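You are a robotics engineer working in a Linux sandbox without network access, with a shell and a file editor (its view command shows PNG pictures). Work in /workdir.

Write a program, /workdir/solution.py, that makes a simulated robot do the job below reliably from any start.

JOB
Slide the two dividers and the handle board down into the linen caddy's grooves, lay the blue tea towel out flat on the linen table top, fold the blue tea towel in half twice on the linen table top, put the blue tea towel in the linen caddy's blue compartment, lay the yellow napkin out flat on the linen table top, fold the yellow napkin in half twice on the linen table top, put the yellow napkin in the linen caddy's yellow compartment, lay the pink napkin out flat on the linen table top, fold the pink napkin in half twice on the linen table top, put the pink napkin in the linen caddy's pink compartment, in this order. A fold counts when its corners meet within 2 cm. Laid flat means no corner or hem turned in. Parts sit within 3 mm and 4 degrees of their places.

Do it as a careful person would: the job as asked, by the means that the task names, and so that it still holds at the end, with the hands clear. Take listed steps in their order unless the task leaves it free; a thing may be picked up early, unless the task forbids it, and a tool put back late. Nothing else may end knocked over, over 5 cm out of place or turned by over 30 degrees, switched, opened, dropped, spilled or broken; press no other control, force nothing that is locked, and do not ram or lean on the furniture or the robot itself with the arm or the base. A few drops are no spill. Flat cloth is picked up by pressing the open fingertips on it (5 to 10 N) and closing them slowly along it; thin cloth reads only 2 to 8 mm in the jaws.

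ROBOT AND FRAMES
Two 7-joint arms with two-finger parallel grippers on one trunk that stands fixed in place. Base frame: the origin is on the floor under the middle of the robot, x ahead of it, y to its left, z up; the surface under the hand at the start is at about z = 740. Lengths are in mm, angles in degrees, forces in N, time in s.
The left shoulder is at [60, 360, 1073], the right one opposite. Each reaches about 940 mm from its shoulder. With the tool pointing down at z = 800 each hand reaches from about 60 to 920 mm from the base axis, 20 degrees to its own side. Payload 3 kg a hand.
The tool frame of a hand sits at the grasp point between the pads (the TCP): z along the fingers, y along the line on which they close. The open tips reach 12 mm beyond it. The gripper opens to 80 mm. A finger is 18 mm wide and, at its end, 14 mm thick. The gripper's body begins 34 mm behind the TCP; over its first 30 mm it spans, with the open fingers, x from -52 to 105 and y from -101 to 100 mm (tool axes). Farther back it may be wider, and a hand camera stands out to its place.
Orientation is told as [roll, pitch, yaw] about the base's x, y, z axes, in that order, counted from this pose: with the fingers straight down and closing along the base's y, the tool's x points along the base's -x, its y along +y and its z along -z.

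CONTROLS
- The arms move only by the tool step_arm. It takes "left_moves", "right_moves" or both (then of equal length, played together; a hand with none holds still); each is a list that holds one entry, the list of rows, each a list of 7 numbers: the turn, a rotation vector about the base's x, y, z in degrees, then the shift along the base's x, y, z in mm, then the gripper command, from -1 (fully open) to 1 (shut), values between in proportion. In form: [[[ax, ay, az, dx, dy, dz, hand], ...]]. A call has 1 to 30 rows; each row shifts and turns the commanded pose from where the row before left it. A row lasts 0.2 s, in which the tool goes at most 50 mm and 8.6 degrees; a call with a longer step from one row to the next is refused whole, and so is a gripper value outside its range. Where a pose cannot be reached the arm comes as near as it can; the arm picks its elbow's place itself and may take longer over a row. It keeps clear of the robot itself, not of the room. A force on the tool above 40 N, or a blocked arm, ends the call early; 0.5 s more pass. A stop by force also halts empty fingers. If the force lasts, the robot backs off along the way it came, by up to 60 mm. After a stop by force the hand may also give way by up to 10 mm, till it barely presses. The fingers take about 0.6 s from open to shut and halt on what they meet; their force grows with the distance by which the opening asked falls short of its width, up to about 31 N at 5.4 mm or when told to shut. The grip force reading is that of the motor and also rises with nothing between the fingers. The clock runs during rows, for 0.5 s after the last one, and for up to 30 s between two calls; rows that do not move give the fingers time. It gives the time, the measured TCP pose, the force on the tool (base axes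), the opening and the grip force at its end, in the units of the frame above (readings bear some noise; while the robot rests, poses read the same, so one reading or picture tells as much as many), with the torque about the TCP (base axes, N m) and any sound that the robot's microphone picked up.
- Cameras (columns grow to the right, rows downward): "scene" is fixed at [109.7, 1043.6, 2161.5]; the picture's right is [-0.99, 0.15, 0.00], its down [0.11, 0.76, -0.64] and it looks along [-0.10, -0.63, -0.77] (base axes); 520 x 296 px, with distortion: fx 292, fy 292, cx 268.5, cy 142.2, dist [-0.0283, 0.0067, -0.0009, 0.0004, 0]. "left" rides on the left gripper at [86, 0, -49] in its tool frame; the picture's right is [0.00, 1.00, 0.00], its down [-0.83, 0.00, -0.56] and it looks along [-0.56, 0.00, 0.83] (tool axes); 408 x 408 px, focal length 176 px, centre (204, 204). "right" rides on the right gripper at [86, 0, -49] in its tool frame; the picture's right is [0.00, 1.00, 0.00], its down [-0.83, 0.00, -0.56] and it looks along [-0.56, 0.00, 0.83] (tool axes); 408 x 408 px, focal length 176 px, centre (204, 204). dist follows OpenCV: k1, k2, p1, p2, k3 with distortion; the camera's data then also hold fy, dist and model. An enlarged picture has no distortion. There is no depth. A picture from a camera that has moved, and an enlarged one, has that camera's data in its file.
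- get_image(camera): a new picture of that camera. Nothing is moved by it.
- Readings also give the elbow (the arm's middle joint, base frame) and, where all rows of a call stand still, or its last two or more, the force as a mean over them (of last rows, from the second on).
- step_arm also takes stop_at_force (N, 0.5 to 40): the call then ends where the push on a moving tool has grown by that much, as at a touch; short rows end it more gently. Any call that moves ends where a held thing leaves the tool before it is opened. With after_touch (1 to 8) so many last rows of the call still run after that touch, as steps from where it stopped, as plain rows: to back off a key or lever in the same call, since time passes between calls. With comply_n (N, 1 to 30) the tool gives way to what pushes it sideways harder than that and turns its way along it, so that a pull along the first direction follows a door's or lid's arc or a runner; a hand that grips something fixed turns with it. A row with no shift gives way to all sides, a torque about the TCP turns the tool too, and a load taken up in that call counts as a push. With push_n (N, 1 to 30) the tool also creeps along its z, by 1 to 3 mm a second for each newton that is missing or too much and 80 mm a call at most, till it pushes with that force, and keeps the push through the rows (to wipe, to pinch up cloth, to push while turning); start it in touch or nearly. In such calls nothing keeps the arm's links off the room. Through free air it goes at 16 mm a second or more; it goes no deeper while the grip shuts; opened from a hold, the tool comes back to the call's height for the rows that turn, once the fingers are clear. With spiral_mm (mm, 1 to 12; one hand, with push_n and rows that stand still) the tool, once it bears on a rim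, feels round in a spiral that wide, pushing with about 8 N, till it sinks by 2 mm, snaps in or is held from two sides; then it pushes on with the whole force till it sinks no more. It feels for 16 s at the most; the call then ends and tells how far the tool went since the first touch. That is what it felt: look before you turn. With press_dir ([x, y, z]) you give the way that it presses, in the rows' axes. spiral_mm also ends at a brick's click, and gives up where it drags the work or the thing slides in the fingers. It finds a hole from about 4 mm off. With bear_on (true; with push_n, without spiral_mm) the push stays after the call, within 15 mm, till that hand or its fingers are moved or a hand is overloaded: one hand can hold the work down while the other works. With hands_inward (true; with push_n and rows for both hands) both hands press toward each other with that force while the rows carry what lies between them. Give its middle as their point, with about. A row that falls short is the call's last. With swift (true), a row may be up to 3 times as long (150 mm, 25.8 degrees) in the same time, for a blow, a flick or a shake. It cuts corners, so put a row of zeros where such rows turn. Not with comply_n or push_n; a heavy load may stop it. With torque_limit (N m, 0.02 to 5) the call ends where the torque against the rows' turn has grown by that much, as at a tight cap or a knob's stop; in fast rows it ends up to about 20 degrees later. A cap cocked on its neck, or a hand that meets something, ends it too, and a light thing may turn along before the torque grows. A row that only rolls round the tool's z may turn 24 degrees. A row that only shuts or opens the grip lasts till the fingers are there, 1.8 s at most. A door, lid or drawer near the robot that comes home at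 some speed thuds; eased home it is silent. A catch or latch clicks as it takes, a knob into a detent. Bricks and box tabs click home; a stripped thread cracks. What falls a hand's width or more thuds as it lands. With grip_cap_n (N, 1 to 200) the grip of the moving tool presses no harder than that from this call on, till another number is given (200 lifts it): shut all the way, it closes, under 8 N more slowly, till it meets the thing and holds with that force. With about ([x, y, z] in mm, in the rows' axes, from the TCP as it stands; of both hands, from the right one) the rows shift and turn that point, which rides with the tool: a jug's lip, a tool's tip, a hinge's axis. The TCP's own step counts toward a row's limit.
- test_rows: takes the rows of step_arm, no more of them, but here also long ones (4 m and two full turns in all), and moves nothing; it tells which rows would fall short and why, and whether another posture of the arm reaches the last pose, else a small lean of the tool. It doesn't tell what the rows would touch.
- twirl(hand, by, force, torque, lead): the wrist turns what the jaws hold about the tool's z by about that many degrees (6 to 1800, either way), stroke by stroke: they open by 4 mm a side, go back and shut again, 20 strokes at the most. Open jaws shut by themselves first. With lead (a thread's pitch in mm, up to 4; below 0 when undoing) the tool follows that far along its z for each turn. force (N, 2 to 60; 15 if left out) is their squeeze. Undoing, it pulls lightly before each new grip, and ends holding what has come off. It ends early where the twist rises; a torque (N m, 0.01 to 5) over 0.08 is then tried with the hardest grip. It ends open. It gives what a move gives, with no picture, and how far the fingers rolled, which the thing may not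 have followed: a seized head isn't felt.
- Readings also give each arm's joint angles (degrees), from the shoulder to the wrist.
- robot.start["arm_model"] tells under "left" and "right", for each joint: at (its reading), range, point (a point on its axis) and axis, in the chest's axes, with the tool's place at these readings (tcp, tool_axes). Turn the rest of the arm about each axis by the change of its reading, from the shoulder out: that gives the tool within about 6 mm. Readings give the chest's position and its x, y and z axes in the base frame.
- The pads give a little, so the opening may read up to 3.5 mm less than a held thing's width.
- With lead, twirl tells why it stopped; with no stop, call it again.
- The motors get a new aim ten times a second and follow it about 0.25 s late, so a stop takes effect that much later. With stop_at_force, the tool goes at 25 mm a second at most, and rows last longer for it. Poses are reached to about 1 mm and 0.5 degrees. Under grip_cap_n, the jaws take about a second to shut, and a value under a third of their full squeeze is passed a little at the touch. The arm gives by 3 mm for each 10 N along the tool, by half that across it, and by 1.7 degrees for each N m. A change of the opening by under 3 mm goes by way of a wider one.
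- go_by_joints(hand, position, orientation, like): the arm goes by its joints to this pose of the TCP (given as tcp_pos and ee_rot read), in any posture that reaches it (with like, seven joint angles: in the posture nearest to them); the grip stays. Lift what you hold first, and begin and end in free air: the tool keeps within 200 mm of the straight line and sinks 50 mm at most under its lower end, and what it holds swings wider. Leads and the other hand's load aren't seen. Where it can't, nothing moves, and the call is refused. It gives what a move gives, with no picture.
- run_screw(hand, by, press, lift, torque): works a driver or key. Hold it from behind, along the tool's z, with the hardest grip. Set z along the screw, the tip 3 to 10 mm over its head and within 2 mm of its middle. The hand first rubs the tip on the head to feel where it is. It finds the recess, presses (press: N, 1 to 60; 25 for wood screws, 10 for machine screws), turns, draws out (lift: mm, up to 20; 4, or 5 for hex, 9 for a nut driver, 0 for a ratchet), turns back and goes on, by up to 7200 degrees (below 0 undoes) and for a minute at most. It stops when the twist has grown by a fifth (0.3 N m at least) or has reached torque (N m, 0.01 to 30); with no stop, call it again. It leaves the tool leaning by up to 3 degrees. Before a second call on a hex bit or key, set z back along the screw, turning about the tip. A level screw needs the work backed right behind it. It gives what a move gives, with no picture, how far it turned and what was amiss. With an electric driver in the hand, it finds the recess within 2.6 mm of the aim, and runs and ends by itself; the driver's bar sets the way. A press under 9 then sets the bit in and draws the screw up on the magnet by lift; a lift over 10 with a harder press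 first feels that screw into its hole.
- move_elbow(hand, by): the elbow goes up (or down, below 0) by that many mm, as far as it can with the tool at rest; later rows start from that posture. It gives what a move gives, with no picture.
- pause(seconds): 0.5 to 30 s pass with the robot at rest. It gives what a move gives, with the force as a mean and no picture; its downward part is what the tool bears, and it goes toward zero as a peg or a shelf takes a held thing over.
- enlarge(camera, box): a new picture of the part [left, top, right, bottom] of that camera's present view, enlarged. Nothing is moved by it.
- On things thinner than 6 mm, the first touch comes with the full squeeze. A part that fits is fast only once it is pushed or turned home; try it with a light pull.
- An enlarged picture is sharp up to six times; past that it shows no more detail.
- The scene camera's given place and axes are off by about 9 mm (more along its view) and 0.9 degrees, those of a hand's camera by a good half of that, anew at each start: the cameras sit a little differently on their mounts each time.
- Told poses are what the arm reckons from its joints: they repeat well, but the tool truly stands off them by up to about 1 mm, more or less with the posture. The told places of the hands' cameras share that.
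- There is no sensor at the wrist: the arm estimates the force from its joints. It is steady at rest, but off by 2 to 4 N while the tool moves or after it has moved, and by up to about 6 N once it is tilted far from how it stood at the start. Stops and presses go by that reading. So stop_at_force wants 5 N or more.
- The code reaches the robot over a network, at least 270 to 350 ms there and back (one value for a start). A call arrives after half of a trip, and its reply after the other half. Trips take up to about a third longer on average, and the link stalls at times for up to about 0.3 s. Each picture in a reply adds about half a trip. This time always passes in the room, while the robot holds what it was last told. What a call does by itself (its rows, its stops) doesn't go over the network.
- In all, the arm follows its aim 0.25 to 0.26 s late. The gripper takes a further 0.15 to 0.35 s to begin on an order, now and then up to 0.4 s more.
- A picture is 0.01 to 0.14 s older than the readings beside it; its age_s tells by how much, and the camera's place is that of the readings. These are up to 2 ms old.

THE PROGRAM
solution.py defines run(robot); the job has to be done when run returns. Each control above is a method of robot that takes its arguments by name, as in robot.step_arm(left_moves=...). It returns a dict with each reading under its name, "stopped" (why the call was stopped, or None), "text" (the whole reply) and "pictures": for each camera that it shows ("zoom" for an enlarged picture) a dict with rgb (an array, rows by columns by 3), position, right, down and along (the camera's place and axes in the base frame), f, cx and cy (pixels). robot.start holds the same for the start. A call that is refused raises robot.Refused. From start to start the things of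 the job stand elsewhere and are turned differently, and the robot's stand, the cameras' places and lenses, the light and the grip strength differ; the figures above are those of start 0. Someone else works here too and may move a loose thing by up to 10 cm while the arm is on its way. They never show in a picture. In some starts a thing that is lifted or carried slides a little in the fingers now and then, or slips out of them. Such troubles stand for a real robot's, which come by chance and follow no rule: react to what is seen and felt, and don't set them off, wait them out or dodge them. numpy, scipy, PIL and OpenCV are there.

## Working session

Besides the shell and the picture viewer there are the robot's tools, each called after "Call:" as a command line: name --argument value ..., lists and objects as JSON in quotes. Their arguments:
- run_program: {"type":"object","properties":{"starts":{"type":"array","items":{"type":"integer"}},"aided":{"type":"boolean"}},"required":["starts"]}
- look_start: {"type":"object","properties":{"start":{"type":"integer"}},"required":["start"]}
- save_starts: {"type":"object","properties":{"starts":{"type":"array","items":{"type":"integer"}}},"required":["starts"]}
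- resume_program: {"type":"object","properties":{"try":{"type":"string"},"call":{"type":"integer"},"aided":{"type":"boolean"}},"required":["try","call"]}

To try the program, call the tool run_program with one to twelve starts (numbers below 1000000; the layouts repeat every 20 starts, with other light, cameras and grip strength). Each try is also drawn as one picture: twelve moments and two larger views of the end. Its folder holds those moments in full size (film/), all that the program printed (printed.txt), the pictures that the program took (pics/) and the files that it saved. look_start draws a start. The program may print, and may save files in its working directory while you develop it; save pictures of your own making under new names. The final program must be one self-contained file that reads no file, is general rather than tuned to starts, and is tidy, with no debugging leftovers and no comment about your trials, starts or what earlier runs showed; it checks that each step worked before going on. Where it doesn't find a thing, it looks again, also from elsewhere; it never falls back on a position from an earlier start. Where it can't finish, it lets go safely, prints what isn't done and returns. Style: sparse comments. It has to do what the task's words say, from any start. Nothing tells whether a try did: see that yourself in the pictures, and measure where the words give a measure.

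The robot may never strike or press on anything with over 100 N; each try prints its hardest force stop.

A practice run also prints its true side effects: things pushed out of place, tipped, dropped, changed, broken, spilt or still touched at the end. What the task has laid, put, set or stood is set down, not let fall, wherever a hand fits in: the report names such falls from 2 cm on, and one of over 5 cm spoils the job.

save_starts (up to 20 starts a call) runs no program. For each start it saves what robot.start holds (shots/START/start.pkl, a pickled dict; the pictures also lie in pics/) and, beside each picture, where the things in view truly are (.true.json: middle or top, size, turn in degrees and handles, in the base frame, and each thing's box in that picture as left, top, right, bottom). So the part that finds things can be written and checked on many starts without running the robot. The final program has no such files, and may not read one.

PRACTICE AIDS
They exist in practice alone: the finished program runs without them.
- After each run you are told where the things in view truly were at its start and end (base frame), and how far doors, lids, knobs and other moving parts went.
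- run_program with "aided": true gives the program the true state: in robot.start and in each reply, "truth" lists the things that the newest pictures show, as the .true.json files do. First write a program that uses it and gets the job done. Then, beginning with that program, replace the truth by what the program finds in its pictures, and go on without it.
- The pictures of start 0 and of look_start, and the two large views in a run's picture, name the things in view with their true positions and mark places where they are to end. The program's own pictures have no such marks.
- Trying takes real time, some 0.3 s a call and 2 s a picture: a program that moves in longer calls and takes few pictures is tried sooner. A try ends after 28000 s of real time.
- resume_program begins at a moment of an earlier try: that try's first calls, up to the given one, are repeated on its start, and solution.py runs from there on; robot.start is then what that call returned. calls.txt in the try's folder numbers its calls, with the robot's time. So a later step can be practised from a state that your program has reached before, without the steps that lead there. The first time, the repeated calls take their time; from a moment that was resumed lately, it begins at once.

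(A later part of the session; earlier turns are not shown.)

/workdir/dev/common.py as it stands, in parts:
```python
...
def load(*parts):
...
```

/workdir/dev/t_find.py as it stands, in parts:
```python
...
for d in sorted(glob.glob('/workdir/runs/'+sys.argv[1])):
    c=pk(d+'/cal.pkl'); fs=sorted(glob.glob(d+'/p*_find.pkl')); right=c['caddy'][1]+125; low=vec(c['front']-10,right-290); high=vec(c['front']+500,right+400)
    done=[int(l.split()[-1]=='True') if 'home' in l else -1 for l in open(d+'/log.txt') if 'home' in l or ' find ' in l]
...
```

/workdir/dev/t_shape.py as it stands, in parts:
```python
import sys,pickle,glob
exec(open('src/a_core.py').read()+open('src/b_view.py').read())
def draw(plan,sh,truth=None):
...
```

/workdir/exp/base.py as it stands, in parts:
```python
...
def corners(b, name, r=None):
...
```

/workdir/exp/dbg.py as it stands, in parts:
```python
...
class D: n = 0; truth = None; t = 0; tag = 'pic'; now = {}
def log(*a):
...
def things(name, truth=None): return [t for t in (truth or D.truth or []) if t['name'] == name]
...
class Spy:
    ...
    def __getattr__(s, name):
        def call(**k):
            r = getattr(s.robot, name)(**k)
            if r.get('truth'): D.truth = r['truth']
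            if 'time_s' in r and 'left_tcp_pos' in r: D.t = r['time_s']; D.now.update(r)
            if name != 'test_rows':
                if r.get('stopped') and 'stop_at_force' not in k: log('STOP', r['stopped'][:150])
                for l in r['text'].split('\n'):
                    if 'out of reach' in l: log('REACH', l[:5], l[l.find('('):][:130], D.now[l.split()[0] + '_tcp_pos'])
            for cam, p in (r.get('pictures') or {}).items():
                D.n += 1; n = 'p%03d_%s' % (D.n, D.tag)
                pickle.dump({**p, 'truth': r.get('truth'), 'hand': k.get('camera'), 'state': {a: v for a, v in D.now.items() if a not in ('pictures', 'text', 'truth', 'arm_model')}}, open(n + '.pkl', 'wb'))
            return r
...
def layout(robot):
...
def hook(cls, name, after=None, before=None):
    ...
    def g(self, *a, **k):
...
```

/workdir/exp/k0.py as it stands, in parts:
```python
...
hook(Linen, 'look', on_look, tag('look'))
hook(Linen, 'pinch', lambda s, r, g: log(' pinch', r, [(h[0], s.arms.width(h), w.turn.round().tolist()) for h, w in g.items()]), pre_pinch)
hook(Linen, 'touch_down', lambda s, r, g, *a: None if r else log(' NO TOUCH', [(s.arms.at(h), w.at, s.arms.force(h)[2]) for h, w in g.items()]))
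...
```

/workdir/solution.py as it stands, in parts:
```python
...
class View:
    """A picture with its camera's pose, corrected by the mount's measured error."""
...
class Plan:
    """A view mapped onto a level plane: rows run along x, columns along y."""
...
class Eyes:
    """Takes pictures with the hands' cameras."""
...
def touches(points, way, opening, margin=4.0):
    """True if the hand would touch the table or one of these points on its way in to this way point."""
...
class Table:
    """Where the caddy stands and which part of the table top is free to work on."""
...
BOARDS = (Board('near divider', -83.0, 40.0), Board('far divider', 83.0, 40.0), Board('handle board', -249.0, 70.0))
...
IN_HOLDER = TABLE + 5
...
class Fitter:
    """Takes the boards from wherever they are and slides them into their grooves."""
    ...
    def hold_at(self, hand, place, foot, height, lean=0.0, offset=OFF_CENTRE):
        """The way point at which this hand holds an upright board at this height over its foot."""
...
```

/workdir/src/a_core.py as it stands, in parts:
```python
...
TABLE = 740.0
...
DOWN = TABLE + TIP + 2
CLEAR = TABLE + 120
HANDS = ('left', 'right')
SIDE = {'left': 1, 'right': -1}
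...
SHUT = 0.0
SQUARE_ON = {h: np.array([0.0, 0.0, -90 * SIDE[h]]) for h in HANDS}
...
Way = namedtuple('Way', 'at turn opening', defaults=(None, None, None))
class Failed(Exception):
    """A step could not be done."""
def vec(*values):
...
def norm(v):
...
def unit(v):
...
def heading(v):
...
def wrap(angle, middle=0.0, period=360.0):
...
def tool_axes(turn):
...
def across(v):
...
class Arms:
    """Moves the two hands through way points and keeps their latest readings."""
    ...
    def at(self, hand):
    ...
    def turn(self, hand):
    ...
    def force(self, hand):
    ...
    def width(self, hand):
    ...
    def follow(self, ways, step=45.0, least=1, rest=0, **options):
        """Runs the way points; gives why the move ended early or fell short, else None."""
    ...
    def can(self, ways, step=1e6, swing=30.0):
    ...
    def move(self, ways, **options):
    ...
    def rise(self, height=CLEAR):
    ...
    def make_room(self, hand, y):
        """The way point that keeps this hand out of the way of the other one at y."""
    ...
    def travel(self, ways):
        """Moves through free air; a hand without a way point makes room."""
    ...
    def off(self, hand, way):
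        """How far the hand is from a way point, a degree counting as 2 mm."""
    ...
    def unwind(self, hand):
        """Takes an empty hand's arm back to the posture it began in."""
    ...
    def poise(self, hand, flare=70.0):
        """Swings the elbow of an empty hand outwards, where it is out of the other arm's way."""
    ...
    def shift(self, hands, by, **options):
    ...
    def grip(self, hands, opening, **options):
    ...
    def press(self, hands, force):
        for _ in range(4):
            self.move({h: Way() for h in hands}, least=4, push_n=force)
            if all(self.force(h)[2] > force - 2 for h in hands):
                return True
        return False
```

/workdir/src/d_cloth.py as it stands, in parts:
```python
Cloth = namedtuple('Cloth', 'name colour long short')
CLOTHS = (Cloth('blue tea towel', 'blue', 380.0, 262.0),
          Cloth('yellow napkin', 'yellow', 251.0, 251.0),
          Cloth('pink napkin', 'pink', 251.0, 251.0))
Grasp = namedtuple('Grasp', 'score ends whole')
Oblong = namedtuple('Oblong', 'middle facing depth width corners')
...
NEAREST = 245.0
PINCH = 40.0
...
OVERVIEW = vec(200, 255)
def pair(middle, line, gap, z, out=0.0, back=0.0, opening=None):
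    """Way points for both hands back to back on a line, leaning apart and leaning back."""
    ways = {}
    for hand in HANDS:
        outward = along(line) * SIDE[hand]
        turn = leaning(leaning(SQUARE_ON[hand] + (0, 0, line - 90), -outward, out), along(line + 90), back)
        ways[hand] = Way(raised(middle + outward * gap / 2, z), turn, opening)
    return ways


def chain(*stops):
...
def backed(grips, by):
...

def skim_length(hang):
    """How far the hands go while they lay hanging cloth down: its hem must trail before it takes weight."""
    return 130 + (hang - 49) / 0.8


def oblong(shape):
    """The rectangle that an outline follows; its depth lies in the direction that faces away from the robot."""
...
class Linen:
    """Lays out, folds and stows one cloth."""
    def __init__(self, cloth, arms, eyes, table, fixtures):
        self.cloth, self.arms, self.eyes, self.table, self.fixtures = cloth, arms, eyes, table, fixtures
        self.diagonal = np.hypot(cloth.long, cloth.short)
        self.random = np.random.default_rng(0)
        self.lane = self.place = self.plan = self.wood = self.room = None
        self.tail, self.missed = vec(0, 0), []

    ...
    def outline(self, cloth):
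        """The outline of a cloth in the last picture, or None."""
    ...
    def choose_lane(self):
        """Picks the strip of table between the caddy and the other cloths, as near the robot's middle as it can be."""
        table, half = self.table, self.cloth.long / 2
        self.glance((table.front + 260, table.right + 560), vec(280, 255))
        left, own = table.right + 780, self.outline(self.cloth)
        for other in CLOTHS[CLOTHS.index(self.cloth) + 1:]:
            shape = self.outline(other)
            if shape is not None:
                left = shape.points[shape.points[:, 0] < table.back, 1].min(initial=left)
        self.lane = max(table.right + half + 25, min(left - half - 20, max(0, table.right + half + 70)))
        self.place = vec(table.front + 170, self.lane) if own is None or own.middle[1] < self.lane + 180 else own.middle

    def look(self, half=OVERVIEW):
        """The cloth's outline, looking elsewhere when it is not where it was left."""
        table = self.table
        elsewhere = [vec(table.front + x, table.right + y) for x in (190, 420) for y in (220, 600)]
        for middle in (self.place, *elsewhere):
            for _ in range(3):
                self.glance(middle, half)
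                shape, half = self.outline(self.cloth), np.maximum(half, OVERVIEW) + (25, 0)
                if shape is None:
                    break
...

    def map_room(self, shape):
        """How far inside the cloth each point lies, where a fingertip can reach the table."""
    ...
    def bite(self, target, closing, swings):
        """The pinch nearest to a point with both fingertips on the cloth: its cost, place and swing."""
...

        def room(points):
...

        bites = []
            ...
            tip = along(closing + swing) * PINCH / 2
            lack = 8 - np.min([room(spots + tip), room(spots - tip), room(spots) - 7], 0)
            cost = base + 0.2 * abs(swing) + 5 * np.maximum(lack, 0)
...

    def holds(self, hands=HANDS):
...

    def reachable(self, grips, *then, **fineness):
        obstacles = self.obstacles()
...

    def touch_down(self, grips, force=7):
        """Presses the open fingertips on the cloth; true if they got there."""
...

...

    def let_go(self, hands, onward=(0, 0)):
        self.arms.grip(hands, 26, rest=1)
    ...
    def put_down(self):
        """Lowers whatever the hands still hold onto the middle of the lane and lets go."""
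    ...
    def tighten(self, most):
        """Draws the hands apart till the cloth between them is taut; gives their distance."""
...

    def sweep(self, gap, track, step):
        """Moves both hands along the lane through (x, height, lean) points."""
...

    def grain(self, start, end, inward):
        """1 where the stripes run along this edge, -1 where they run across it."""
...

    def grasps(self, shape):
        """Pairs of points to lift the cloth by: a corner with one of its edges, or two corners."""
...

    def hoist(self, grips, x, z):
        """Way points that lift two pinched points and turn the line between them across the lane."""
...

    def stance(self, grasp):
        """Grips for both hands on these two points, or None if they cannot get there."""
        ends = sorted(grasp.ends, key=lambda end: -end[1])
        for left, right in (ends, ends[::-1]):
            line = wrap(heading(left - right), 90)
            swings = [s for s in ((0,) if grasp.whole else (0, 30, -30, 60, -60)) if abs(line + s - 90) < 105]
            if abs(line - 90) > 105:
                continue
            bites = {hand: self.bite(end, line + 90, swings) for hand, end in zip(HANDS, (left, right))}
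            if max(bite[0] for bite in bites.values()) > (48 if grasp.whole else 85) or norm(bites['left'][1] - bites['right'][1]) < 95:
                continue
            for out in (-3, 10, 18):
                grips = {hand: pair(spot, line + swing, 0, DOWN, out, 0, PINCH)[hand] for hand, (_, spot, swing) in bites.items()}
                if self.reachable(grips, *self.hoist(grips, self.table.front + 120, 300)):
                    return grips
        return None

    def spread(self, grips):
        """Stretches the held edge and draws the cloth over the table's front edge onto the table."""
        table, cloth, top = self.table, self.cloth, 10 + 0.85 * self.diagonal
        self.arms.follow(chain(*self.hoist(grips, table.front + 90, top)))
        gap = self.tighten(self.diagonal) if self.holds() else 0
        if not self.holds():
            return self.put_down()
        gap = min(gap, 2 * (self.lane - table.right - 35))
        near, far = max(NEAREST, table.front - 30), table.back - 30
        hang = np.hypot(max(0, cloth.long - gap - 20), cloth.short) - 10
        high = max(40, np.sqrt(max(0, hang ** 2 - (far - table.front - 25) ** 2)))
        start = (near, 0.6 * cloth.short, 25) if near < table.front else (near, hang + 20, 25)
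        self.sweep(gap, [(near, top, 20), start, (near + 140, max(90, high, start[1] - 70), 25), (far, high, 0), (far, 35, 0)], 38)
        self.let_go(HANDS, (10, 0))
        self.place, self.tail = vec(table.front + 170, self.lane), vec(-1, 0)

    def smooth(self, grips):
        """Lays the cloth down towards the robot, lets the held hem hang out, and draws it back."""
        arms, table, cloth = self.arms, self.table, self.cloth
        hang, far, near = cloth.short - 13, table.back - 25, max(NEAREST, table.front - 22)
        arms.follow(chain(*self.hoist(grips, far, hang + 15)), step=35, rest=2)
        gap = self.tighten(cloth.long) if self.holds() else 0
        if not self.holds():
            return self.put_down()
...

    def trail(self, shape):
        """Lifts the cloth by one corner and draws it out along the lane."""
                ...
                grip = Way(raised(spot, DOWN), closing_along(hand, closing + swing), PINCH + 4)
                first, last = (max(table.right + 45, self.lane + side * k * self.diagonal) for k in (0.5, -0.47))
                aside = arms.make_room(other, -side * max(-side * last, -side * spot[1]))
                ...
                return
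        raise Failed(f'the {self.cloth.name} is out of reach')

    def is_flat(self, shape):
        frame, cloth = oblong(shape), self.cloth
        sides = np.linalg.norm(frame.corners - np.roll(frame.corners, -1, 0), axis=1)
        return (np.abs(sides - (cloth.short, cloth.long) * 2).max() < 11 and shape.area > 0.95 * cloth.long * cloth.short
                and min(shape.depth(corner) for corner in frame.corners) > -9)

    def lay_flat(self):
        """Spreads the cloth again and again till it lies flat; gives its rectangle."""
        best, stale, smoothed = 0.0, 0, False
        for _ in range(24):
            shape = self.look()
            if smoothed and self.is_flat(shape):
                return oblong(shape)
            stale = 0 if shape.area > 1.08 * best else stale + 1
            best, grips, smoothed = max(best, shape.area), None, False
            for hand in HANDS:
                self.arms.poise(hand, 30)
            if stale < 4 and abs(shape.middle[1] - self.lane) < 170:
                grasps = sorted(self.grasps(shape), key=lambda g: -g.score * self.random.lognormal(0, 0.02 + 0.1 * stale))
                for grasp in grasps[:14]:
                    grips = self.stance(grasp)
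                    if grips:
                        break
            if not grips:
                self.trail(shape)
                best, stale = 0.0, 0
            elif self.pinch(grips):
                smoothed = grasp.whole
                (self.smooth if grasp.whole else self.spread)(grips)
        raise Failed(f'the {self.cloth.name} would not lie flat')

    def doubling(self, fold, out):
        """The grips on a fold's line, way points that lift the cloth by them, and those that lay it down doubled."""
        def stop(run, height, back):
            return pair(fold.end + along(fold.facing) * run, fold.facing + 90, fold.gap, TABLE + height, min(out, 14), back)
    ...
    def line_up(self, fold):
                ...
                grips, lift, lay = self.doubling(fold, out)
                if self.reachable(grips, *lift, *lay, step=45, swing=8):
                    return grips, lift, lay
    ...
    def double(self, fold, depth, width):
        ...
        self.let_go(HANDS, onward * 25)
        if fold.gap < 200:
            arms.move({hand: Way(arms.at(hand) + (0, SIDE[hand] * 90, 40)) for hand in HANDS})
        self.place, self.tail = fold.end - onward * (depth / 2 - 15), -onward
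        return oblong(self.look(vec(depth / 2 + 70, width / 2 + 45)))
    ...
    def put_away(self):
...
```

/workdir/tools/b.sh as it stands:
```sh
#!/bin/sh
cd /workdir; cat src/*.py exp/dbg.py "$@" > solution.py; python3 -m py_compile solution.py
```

```bash
cd /workdir && awk '$2>370 && $2<462 {printf "%s:%.1f ", substr($4,1,4), $2-p} {p=$2}' runs/039_start140/calls.txt; echo; awk '{d[$4]+=$2-p; n[$4]++; p=$2} END {for (k in d) print k, n[k], d[k]}' runs/039_start140/calls.txt; awk '$2>95 && $2<213 {printf "%s:%.1f ", substr($4,1,4), $2-p} {p=$2}' runs/039_start140/calls.txt; echo;  awk '$2>993 && $2<1012 {printf "%s %s:%.1f ", $1, substr($4,1,4), $2-p} {p=$2}' runs/039_start141/calls.txt
```

```text
step:4.0 enla:0.3 go_b:2.6 test:0.4 step:4.6 step:2.0 step:1.8 step:1.6 step:1.6 step:7.5 step:1.6 step:4.2 step:1.9 step:5.5 step:1.6 step:1.6 step:1.2 step:3.8 enla:0.3 go_b:2.5 test:0.4 step:3.6 step:2.0 step:2.5 step:1.7 step:1.6 step:3.6 step:6.4 step:3.0 step:2.2 step:5.4 step:1.8 step:1.6 step:1.9 step:3.7 enla:0.4 test:0.6 
get_image 10 3.3
step_arm 478 1303.2
go_by_joints 6 17
test_rows 29 19.8
enlarge 43 14
step:1.2 step:3.5 enla:0.3 step:2.5 enla:0.3 step:2.4 enla:0.3 test:2.0 step:1.1 step:3.2 enla:0.4 step:1.2 step:2.0 step:1.7 step:2.2 enla:0.3 step:4.5 get_:0.3 step:1.3 step:1.0 step:1.0 step:1.1 step:1.0 step:1.0 step:6.8 step:6.8 step:6.9 step:1.0 step:1.7 step:2.2 step:4.4 step:3.0 step:1.9 enla:0.3 step:4.6 get_:0.3 step:1.5 step:1.0 step:1.0 step:1.0 step:6.9 step:6.8 step:6.8 step:1.0 step:2.3 step:2.0 step:2.1 step:2.1 step:1.0 step:2.0 step:2.1 step:1.0 step:1.2 
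429 step:3.2 430 enla:0.3 431 test:0.6 432 step:3.6 433 step:2.1 434 step:1.8 435 step:1.8 436 step:1.7 437 step:1.7 438 step:1.6 439 step:1.2 440 step:1.5 
```

```bash
cd /workdir && python3 - <<'EOF'
p='src/d_cloth.py'; s=open(p).read()
def swap(a, b, new):
    global s
    s = s[:s.index(a)] + new + s[s.index(b):]
s=s.replace("Cloth('blue tea towel', 'blue', 380.0, 262.0)","Cloth('blue tea towel', 'blue', 393.0, 258.0)")
s=s.replace("Grasp = namedtuple('Grasp', 'score ends whole')","Grasp = namedtuple('Grasp', 'score ends whole side')")
s=s.replace('''def skim_length(hang):''','''def clearance(grips):
    """How near the middle lines of the two hands' bodies and cameras come to each other."""
    spine = np.r_[np.linspace((0, -101, -50), (0, 101, -50), 15), np.linspace((0, 0, -50), (95, 0, -50), 7)]
    left, right = (way.at + spine @ tool_axes(way.turn).T for way in grips.values())
    return np.linalg.norm(left[:, None] - right, axis=-1).min()


def skim_length(hang):''')
s=s.replace("self.lane = self.place = self.plan","self.lane = self.left = self.place = self.plan")
s=s.replace("        self.lane = max(table.right + half + 25,","        self.left = left\n        self.lane = max(table.right + half + 25,")
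s=s.replace("lack = 8 - np.min([room(spots + tip), room(spots - tip), room(spots) - 7], 0)","lack = 11 - np.min([room(spots + tip), room(spots - tip), room(spots) - 7], 0)")
swap('    def reachable(','    def let_go(','''    def reachable(self, grips, *then):
        obstacles = self.obstacles()
        if any(touches(obstacles, way, way.opening) for way in grips.values()):
            return False
        return self.arms.can(chain(backed(grips, 110), grips, *then), 50, 8.5)

    def stand_off(self):
        """Takes the empty hands up and apart."""
        arms = self.arms
        arms.move(backed({hand: Way(arms.at(hand), arms.turn(hand)) for hand in HANDS if arms.at(hand)[2] < CLEAR} or
                         {'right': Way(arms.at('right'), arms.turn('right'))}, 100))
        outward = unit(arms.at('left') - arms.at('right')) * (1, 1, 0)
        if norm(arms.at('left') - arms.at('right')) < 220:
            arms.move({hand: Way(arms.at(hand) + (outward * 40 + (0, 80, 0)) * SIDE[hand] + (0, 0, 30)) for hand in HANDS})

    def touch_down(self, grips, force=7):
        """Presses the open fingertips on the cloth; true if they got there."""
        arms = self.arms
        for stop in (backed(grips, 110), backed(grips, 28)):
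            if arms.move(stop) and any(arms.off(hand, stop[hand]) > 12 for hand in grips):
                return False
            if any(arms.off(hand, stop[hand]) > 4 for hand in grips):
                arms.move(stop)
        arms.move(backed(grips, 1.5), step=5, stop_at_force=10)
        arms.press(grips, force)
        return all(arms.at(hand)[2] < DOWN + 12 for hand in grips)

    def gather(self, hands):
        """Draws the pressed fingertips together along the cloth."""
        arms = self.arms
        for _ in range(3):
            widths = {hand: arms.width(hand) for hand in hands}
            count = int(max(widths.values()) / 10)
            ladders = {hand: np.linspace(width, min(width, 9), count + 1)[1:] for hand, width in widths.items()}
            if not count or not arms.follow({h: [Way(opening=w) for w in ladders[h]] for h in hands}, push_n=7, rest=2):
                break
        arms.follow({hand: [Way(arms.at(hand) + (0, 0, 3)), Way(opening=SHUT)] for hand in hands})
        if max(arms.width(hand) for hand in hands) > 6:
            arms.grip(hands, SHUT, rest=2)

    def pinch(self, grips):
        """Gathers the cloth between the fingers; true if all these hands hold it."""
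        arms = self.arms
        if self.touch_down(grips):
            self.gather(grips)
            if self.holds(grips):
                self.missed = []
                return True
        self.missed += [way.at[:2] for hand, way in grips.items() if not 0.8 < arms.width(hand) < 12]
        arms.grip(grips, PINCH, rest=1)
        self.stand_off()
        return False

''')
swap('    def sweep(','    def grain(','''    def sweep(self, gap, track):
        """Way points for both hands side by side, from (x, y, height, lean) points."""
        return chain(*[pair(vec(x, y), 90, gap, TABLE + z, 0, lean) for x, y, z, lean in track])

''')
swap('    def grasps(','    def hoist(','''    def edge_grasps(self, shape, corner, sense):
        """Ways to hold a corner and the straight edge that leaves it in this sense, each with its promise."""
        cloth, end = self.cloth, shape.points[corner.ends[sense < 0]]
        partners = [c.at for c in shape.corners if c is not corner and norm(c.at - end) < 30 and c.quality > 0.15]
        end = partners[0] if partners else end
        length, way = norm(end - corner.at), unit(end - corner.at)
        lengthwise = cloth.long == cloth.short or self.grain(corner.at, end, across(way) * sense) > -0.2
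        side = cloth.long if lengthwise else cloth.short
        missing = side - length
        if lengthwise and -25 < missing < 50:
            # A shortfall is a hem turned in at one end, which only opens if the fingers keep off it.
            inset = 0 if partners and missing < 12 else max(missing, 10) + 14
            hung_lower = (corner.at - end) @ self.tail > 100
            yield 2.0 if inset else 3.0, (corner.at + way * inset * (not hung_lower), end - way * inset), True
        for spare in (30, 70, 120):
            reach = min(length, side) - spare
            promise = 1.4 * reach / side if not lengthwise else (0.3 + 0.9 * reach / side) * (0.6 if partners else 1)
            yield promise, (corner.at, corner.at + way * reach), False

    def grasps(self, shape):
        """Pairs of points to lift the cloth by: a corner with one of its edges, or else two corners."""
        found = []
        for corner in shape.corners:
            rating = self.rating(shape, corner)
            for sense in (1, -1):
                found += [Grasp(rating * promise, ends, whole, 1) for promise, ends, whole in self.edge_grasps(shape, corner, sense)]
            for other in shape.corners:
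                promise = 0.25 + 0.25 * norm(other.at - corner.at) / self.cloth.long
                found.append(Grasp(min(rating, self.rating(shape, other)) * promise, (corner.at, other.at), False, 0))
        return [grasp for grasp in found if norm(np.subtract(*grasp.ends)) > 130]

''')
swap('    def stance(','    def trail(','''    def stance(self, grasp):
        """Grips for both hands on these two points, or None if they cannot get there."""
        ends = sorted(grasp.ends, key=lambda end: -end[1])
        for left, right in (ends, ends[::-1]):
            line = wrap(heading(left - right), 90)
            swings = [s for s in ((0,) if grasp.whole else (0, 30, -30, 60, -60)) if abs(line + s - 90) < 108]
            if abs(line - 90) > 108:
                continue
            bites = {hand: self.bite(end, line + 90, swings) for hand, end in zip(HANDS, (left, right))}
            if max(bite[0] for bite in bites.values()) > (55 if grasp.whole else 90):
                continue
            for out in (-3, 10, 18):
                grips = {hand: pair(spot, line + swing, 0, DOWN, out, 0, PINCH)[hand] for hand, (_, spot, swing) in bites.items()}
                roomy = clearance(grips) > np.interp(abs(line - 90), (40, 80), (110, 170))
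                if roomy and self.reachable(grips, *self.hoist(grips, self.table.front + 120, 300)):
                    return grips
        return None

    def spread(self, grips):
        """Stretches the held edge and draws the cloth over the table's front edge onto the table."""
        arms, table, cloth, top = self.arms, self.table, self.cloth, 10 + 0.85 * self.diagonal
        arms.follow(chain(*self.hoist(grips, table.front + 90, top)))
        gap = self.tighten(self.diagonal) if self.holds() else 0
        if not self.holds():
            return self.put_down()
        gap, y, far = min(gap, 2 * (self.lane - table.right - 35)), self.lane, table.back - 30
        if gap < cloth.long - 110 and cloth.long > 300:
            far, beside = table.front + 360, self.lane - table.holder[1]
            y = table.holder[1] + np.copysign(max(abs(beside), 45), beside)
        for near, lean, low in ((table.front - 30, 25, 0.6 * cloth.short), (table.front - 22, 45, 0.6 * cloth.short), (NEAREST, 25, top - 60)):
            ways = self.sweep(gap, [(near, y, top, lean), (near, y, low, lean), (near + 140, y, max(90, low - 70), 25), (far, y, 38, 8)])
            if arms.can(ways):
                break
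        arms.follow(ways, step=38)
        self.let_go(HANDS, (10, 0))
        self.place = vec((table.front + far) / 2 + 20, y)

    def smooth(self, grips):
        """Lays the cloth down towards the robot, lets the held hem hang out, and draws it back."""
        arms, table, cloth, y = self.arms, self.table, self.cloth, self.lane
        hang, far, near = cloth.short - 15, table.back - 20, max(NEAREST, table.front - 10)
        arms.follow(chain(*self.hoist(grips, far, hang + 15)), step=35, rest=2)
        gap = self.tighten(cloth.long) if self.holds() else 0
        if not self.holds():
            return self.put_down()
        track = [(far - 15, y, hang, 0), (far - 80, y, hang - 32, 0), (near + 48, y, 55, 10), (near, y, 38, 15)]
        arms.follow(self.sweep(gap, track), step=24)
        arms.grip(HANDS, 50, rest=3)
        arms.rise()
        hem = near + cloth.short - 64
        if self.touch_down(pair(vec(hem - 45, y), 90, cloth.long - 80, DOWN, -3, 0, 20), 6):
            arms.shift(HANDS, (table.front + 295 - hem, 0, 0), step=15, push_n=6)
        arms.rise()
        self.place = vec(table.front + 170, y)

''')
s=s.replace("first, last = (max(table.right + 45, self.lane + side * k * self.diagonal) for k in (0.5, -0.47))","first, last = np.clip(self.lane + side * self.diagonal * vec(0.5, -0.47), table.right + 45, self.left - 45)")
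s=s.replace('''                return
        raise Failed(f'the {self.cloth.name} is out of reach')
''','''                return
        for hand in HANDS:
            arms.unwind(hand)
''')
s=s.replace("(np.abs(sides - (cloth.short, cloth.long) * 2).max() < 11","(np.abs(sides - (cloth.short, cloth.long) * 2).max() < 9")
swap('    def lay_flat(','    def doubling(','''    def lay_flat(self):
        """Spreads the cloth again and again till it lies flat; gives its rectangle."""
        best, stale, smoothed = 0.0, 0, False
        for _ in range(24):
            shape = self.look()
            if smoothed and self.is_flat(shape):
                return oblong(shape)
            stale = 0 if shape.area > 1.08 * best else stale + 1
            best, grips, smoothed = max(best, shape.area), None, False
            for hand in HANDS:
                self.arms.poise(hand, 30)
            if stale < 7 and abs(shape.middle[1] - self.lane) < 170:
                grasps = sorted(self.grasps(shape), key=lambda g: -g.score * self.random.lognormal(0, 0.02 + 0.08 * stale))
                for grasp in grasps[:16]:
                    grips = self.stance(grasp)
                    if grips:
                        break
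            if not grips:
                self.trail(shape)
                best, stale = 0.0, 0
            elif self.pinch(grips):
                holder = min(HANDS, key=lambda hand: norm(grips[hand].at[:2] - grasp.ends[0]))
                smoothed = grasp.whole
                self.tail = vec(1, 0) if smoothed else vec(-1, 0.4 * SIDE[holder] * grasp.side)
                (self.smooth if smoothed else self.spread)(grips)
        raise Failed(f'the {self.cloth.name} would not lie flat')

''')
s=s.replace("if self.reachable(grips, *lift, *lay, step=45, swing=8):","if self.reachable(grips, *lift, *lay):")
s=s.replace('''        if fold.gap < 200:
            arms.move({hand: Way(arms.at(hand) + (0, SIDE[hand] * 90, 40)) for hand in HANDS})
''','''        self.stand_off()
''')
swap('    def stand_off(','    def touch_down(','''    def stand_off(self):
        """Takes the empty hands up and apart."""
        arms = self.arms
        low = {hand: Way(arms.at(hand), arms.turn(hand)) for hand in HANDS if arms.at(hand)[2] < CLEAR - 20}
        if low:
            arms.move(backed(low, 100))
        gap = arms.at('left') - arms.at('right')
        if norm(gap) < 220:
            arms.move({hand: Way(arms.at(hand) + SIDE[hand] * (unit(gap) * 40 + (0, 80, 0)) + (0, 0, 30)) for hand in HANDS})

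''')
open(p,'w').write(s)
p='src/a_core.py'; s=open(p).read()
s=s.replace('''        for _ in range(4):
            self.move({h: Way() for h in hands}, least=4, push_n=force)
            if all(self.force(h)[2] > force - 2 for h in hands):
                return True
        return False''','''        for _ in range(3):
            self.move({h: Way() for h in hands}, least=4, push_n=force)
            if all(self.force(h)[2] > force - 2.5 for h in hands):
                return''')
open(p,'w').write(s)
p='exp/k0.py'; s=open(p).read()
s=s.replace("hook(Linen, 'pinch', lambda s, r, g: log(' pinch', r, [(h[0], s.arms.width(h), w.turn.round().tolist()) for h, w in g.items()]), pre_pinch)",
"hook(Linen, 'pinch', None, pre_pinch)\nhook(Linen, 'gather', lambda s, r, g: log(' pinch', s.holds(g), [(h[0], s.arms.width(h), int(w.turn[2]), round(float(s.arms.at(h)[2]))) for h, w in g.items()], D.pressed), lambda s, g: setattr(D, 'pressed', [(round(float(s.arms.force(h)[2])), round(float(s.arms.at(h)[2]), 1)) for h in g]))\nhook(Linen, 'stance', lambda s, r, g: log(' grasp', round(float(g.score), 2), int(norm(np.subtract(*g.ends))), 'whole' * g.whole, 'edge' * g.side, 'OK' if r else 'no'))")
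open(p,'w').write(s)
p='exp/dbg.py'; s=open(p).read()
s=s.replace("log('STOP', r['stopped'][:150])","log('STOP', r['stopped'][:90], list(k), *([r['text'][:900]] if 'limit' in r['stopped'] else []))")
open(p,'w').write(s)
EOF
cat > exp/k3.py <<'EOF'
def dump_boards(a, e, T, F, truth):
    ts = sorted([t for t in truth if 'board' in t['name'] or 'div' in t['name']], key=lambda t: t['centre'][0])
    T.holder = vec(*ts[1]['centre'][:2], wrap(ts[1]['yaw'] + 90, 0, 180))
    a.move({'left': a.make_room('left', 150)})
    for t, b in zip(ts, BOARDS):
        place = vec(*t['centre'][:2], t['yaw']); h = 'right'
        for lean in (0, 6, 12, 18):
            hold = F.hold_at(h, place, IN_HOLDER, b.height - 7, lean, 20); up = Way(hold.at - tool_axes(hold.turn)[:, 2] * 30 + (0, 0, 70), hold.turn, 28)
            if a.can({h: [up, hold]}): break
        a.follow({h: [up, Way(hold.at - tool_axes(hold.turn)[:, 2] * 30), hold, Way(), Way(opening=SHUT)]}, step=30)
        a.follow({h: [Way(hold.at + (0, 0, 40)), Way(hold.at + (-40, 0, 140)), Way((400, T.right - 450, 900), SQUARE_ON[h]), Way(opening=40)]})
def dump_cloth(a, T, truth, cloth):
    c = vec(*things(cloth.name, truth)[0]['centre']); h = 'left' if cloth is CLOTHS[1] else 'right'
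    a.travel({h: Way((*c[:2], 860), vec(0, 0, 0), 80)}); a.move({h: Way((*c[:2], 758))}); a.grip([h], SHUT); a.shift([h], (0, 0, 300))
    a.move({h: Way((max(300, T.front - 200), -SIDE[h] * -700 if h == 'left' else T.right - 480, 1050), SQUARE_ON[h])}); a.grip([h], 80)
def run(robot):
    robot = Spy(robot); D.cap = CAP; k = layout(robot); which = WHICH(k); log('layout', k); truth = robot.start['truth']
    a = Arms(robot); e = Eyes(robot, a)
    try:
        T = Table(a, e); F = Fitter(a, e, T); dump_boards(a, e, T, F, truth)
        for c in CLOTHS[:which]: dump_cloth(a, T, truth, c)
        Linen(CLOTHS[which], a, e, T, F.obstacles).put_away()
    except Failed as f: log('FAILED', f)
    except Exception:
        import traceback; log(traceback.format_exc()[-700:])
    log('END')
EOF
echo "CAP = 480; WHICH = lambda k: 0" > exp/k4.py; tools/b.sh exp/k0.py exp/k3.py exp/k4.py
cat > /tmp/a.py <<'EOF'
import pickle,glob,sys,os
os.chdir('/tmp'); exec(open('/workdir/solution.py').read())
class T: pass
for run in ('140','144','150'):
  d='/workdir/runs/039_start'+run; cal=pickle.load(open(d+'/cal.pkl','rb'))
  t=T(); t.front=cal['front']; t.right=cal['caddy'][1]+125; t.back=t.front+325; t.holder=cal['holder']
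  for f in sorted(glob.glob(d+'/p*look.pkl'))[:4]:
    p=pickle.load(open(f,'rb')); h=p['hand']; L=Linen(CLOTHS[0],None,None,t,None); L.tail=vec(-1,0)
    m=vec(t.front+188,t.right+240); L.plan=Plan(View(p,cal['mount'][h]),m-OVERVIEW,m+OVERVIEW,742); L.wood=cal['wood'][h]
    sh=L.outline(CLOTHS[0]); L.map_room(sh); t0=time.time(); G=sorted(L.grasps(sh),key=lambda g:-g.score)[:3]
    print(run,f[-13:-9],[(round(float(g.score),2),np.int32(g.ends).tolist(),g.whole,g.side) for g in G], round(L.bite(G[0].ends[0],heading(np.subtract(*G[0].ends))+90,(0,30,-30))[0]), round(time.time()-t0,2))
EOF
python3 /tmp/a.py
```

```text
140 p029 [(0.1, [[704, -105], [546, 104]], False, 0), (0.1, [[546, 104], [704, -105]], False, 0), (0.1, [[704, -105], [501, 65]], False, 0)] 46 0.02
140 p030 [(0.69, [[402, -187], [376, -19]], False, 1), (0.42, [[402, -187], [677, -150]], False, 1), (0.39, [[706, -147], [697, 77]], False, 1)] 33 0.01
140 p031 [(1.21, [[440, 118], [651, 135]], False, 1), (0.98, [[440, 118], [612, 132]], False, 1), (0.98, [[471, -210], [661, -188]], False, 1)] 38 0.02
140 p032 [(0.86, [[467, -195], [629, -207]], False, 1), (0.74, [[478, 121], [664, 132]], False, 1), (0.58, [[478, 121], [624, 129]], False, 1)] 34 0.02
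144 p025 [(0.24, [[572, 33], [669, -55]], False, 1), (0.11, [[572, 33], [433, -129]], False, 0), (0.11, [[433, -129], [572, 33]], False, 0)] 34 0.02
144 p026 [(0.95, [[450, -12], [605, 55]], False, 1), (0.36, [[471, -217], [450, -12]], False, 0), (0.36, [[450, -12], [471, -217]], False, 0)] 37 0.02
144 p027 [(0.71, [[462, -2], [603, 54]], False, 1), (0.33, [[465, -219], [462, -2]], False, 0), (0.33, [[462, -2], [465, -219]], False, 0)] 35 0.01
144 p028 [(1.15, [[450, -159], [591, -291]], False, 1), (0.91, [[450, -159], [562, -264]], False, 1), (0.62, [[484, 23], [682, 97]], False, 1)] 35 0.02
150 p031 [(0.13, [[673, 131], [534, -31]], False, 0), (0.13, [[534, -31], [673, 131]], False, 0), (0.12, [[673, 131], [774, 44]], False, 1)] 33 0.02
150 p032 [(1.17, [[501, 117], [513, -108]], False, 1), (1.17, [[515, -138], [503, 87]], False, 1), (0.96, [[501, 117], [511, -68]], False, 1)] 37 0.02
150 p033 [(0.99, [[521, 168], [715, 157]], False, 1), (0.82, [[521, 168], [514, -78]], False, 1), (0.79, [[521, 168], [675, 159]], False, 1)] 37 0.01
150 p034 [(0.73, [[533, 126], [725, 137]], False, 1), (0.57, [[533, 126], [685, 135]], False, 1), (0.4, [[755, 138], [563, 128]], False, 1)] 33 0.02
```

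```bash
cd /workdir; ls; wc -l src/*.py exp/k*.py exp/dbg.py
```

```text
__pycache__
dev
exp
pics
runs
shots
solution.py
src
start0
tools
view
  219 src/a_core.py
  248 src/b_view.py
  173 src/c1_caddy.py
  459 src/c2_boards.py
  519 src/d_cloth.py
   19 src/e_run.py
   37 exp/k0.py
    8 exp/k1.py
   11 exp/k2.py
   26 exp/k3.py
    1 exp/k4.py
   66 exp/dbg.py
 1786 total
```

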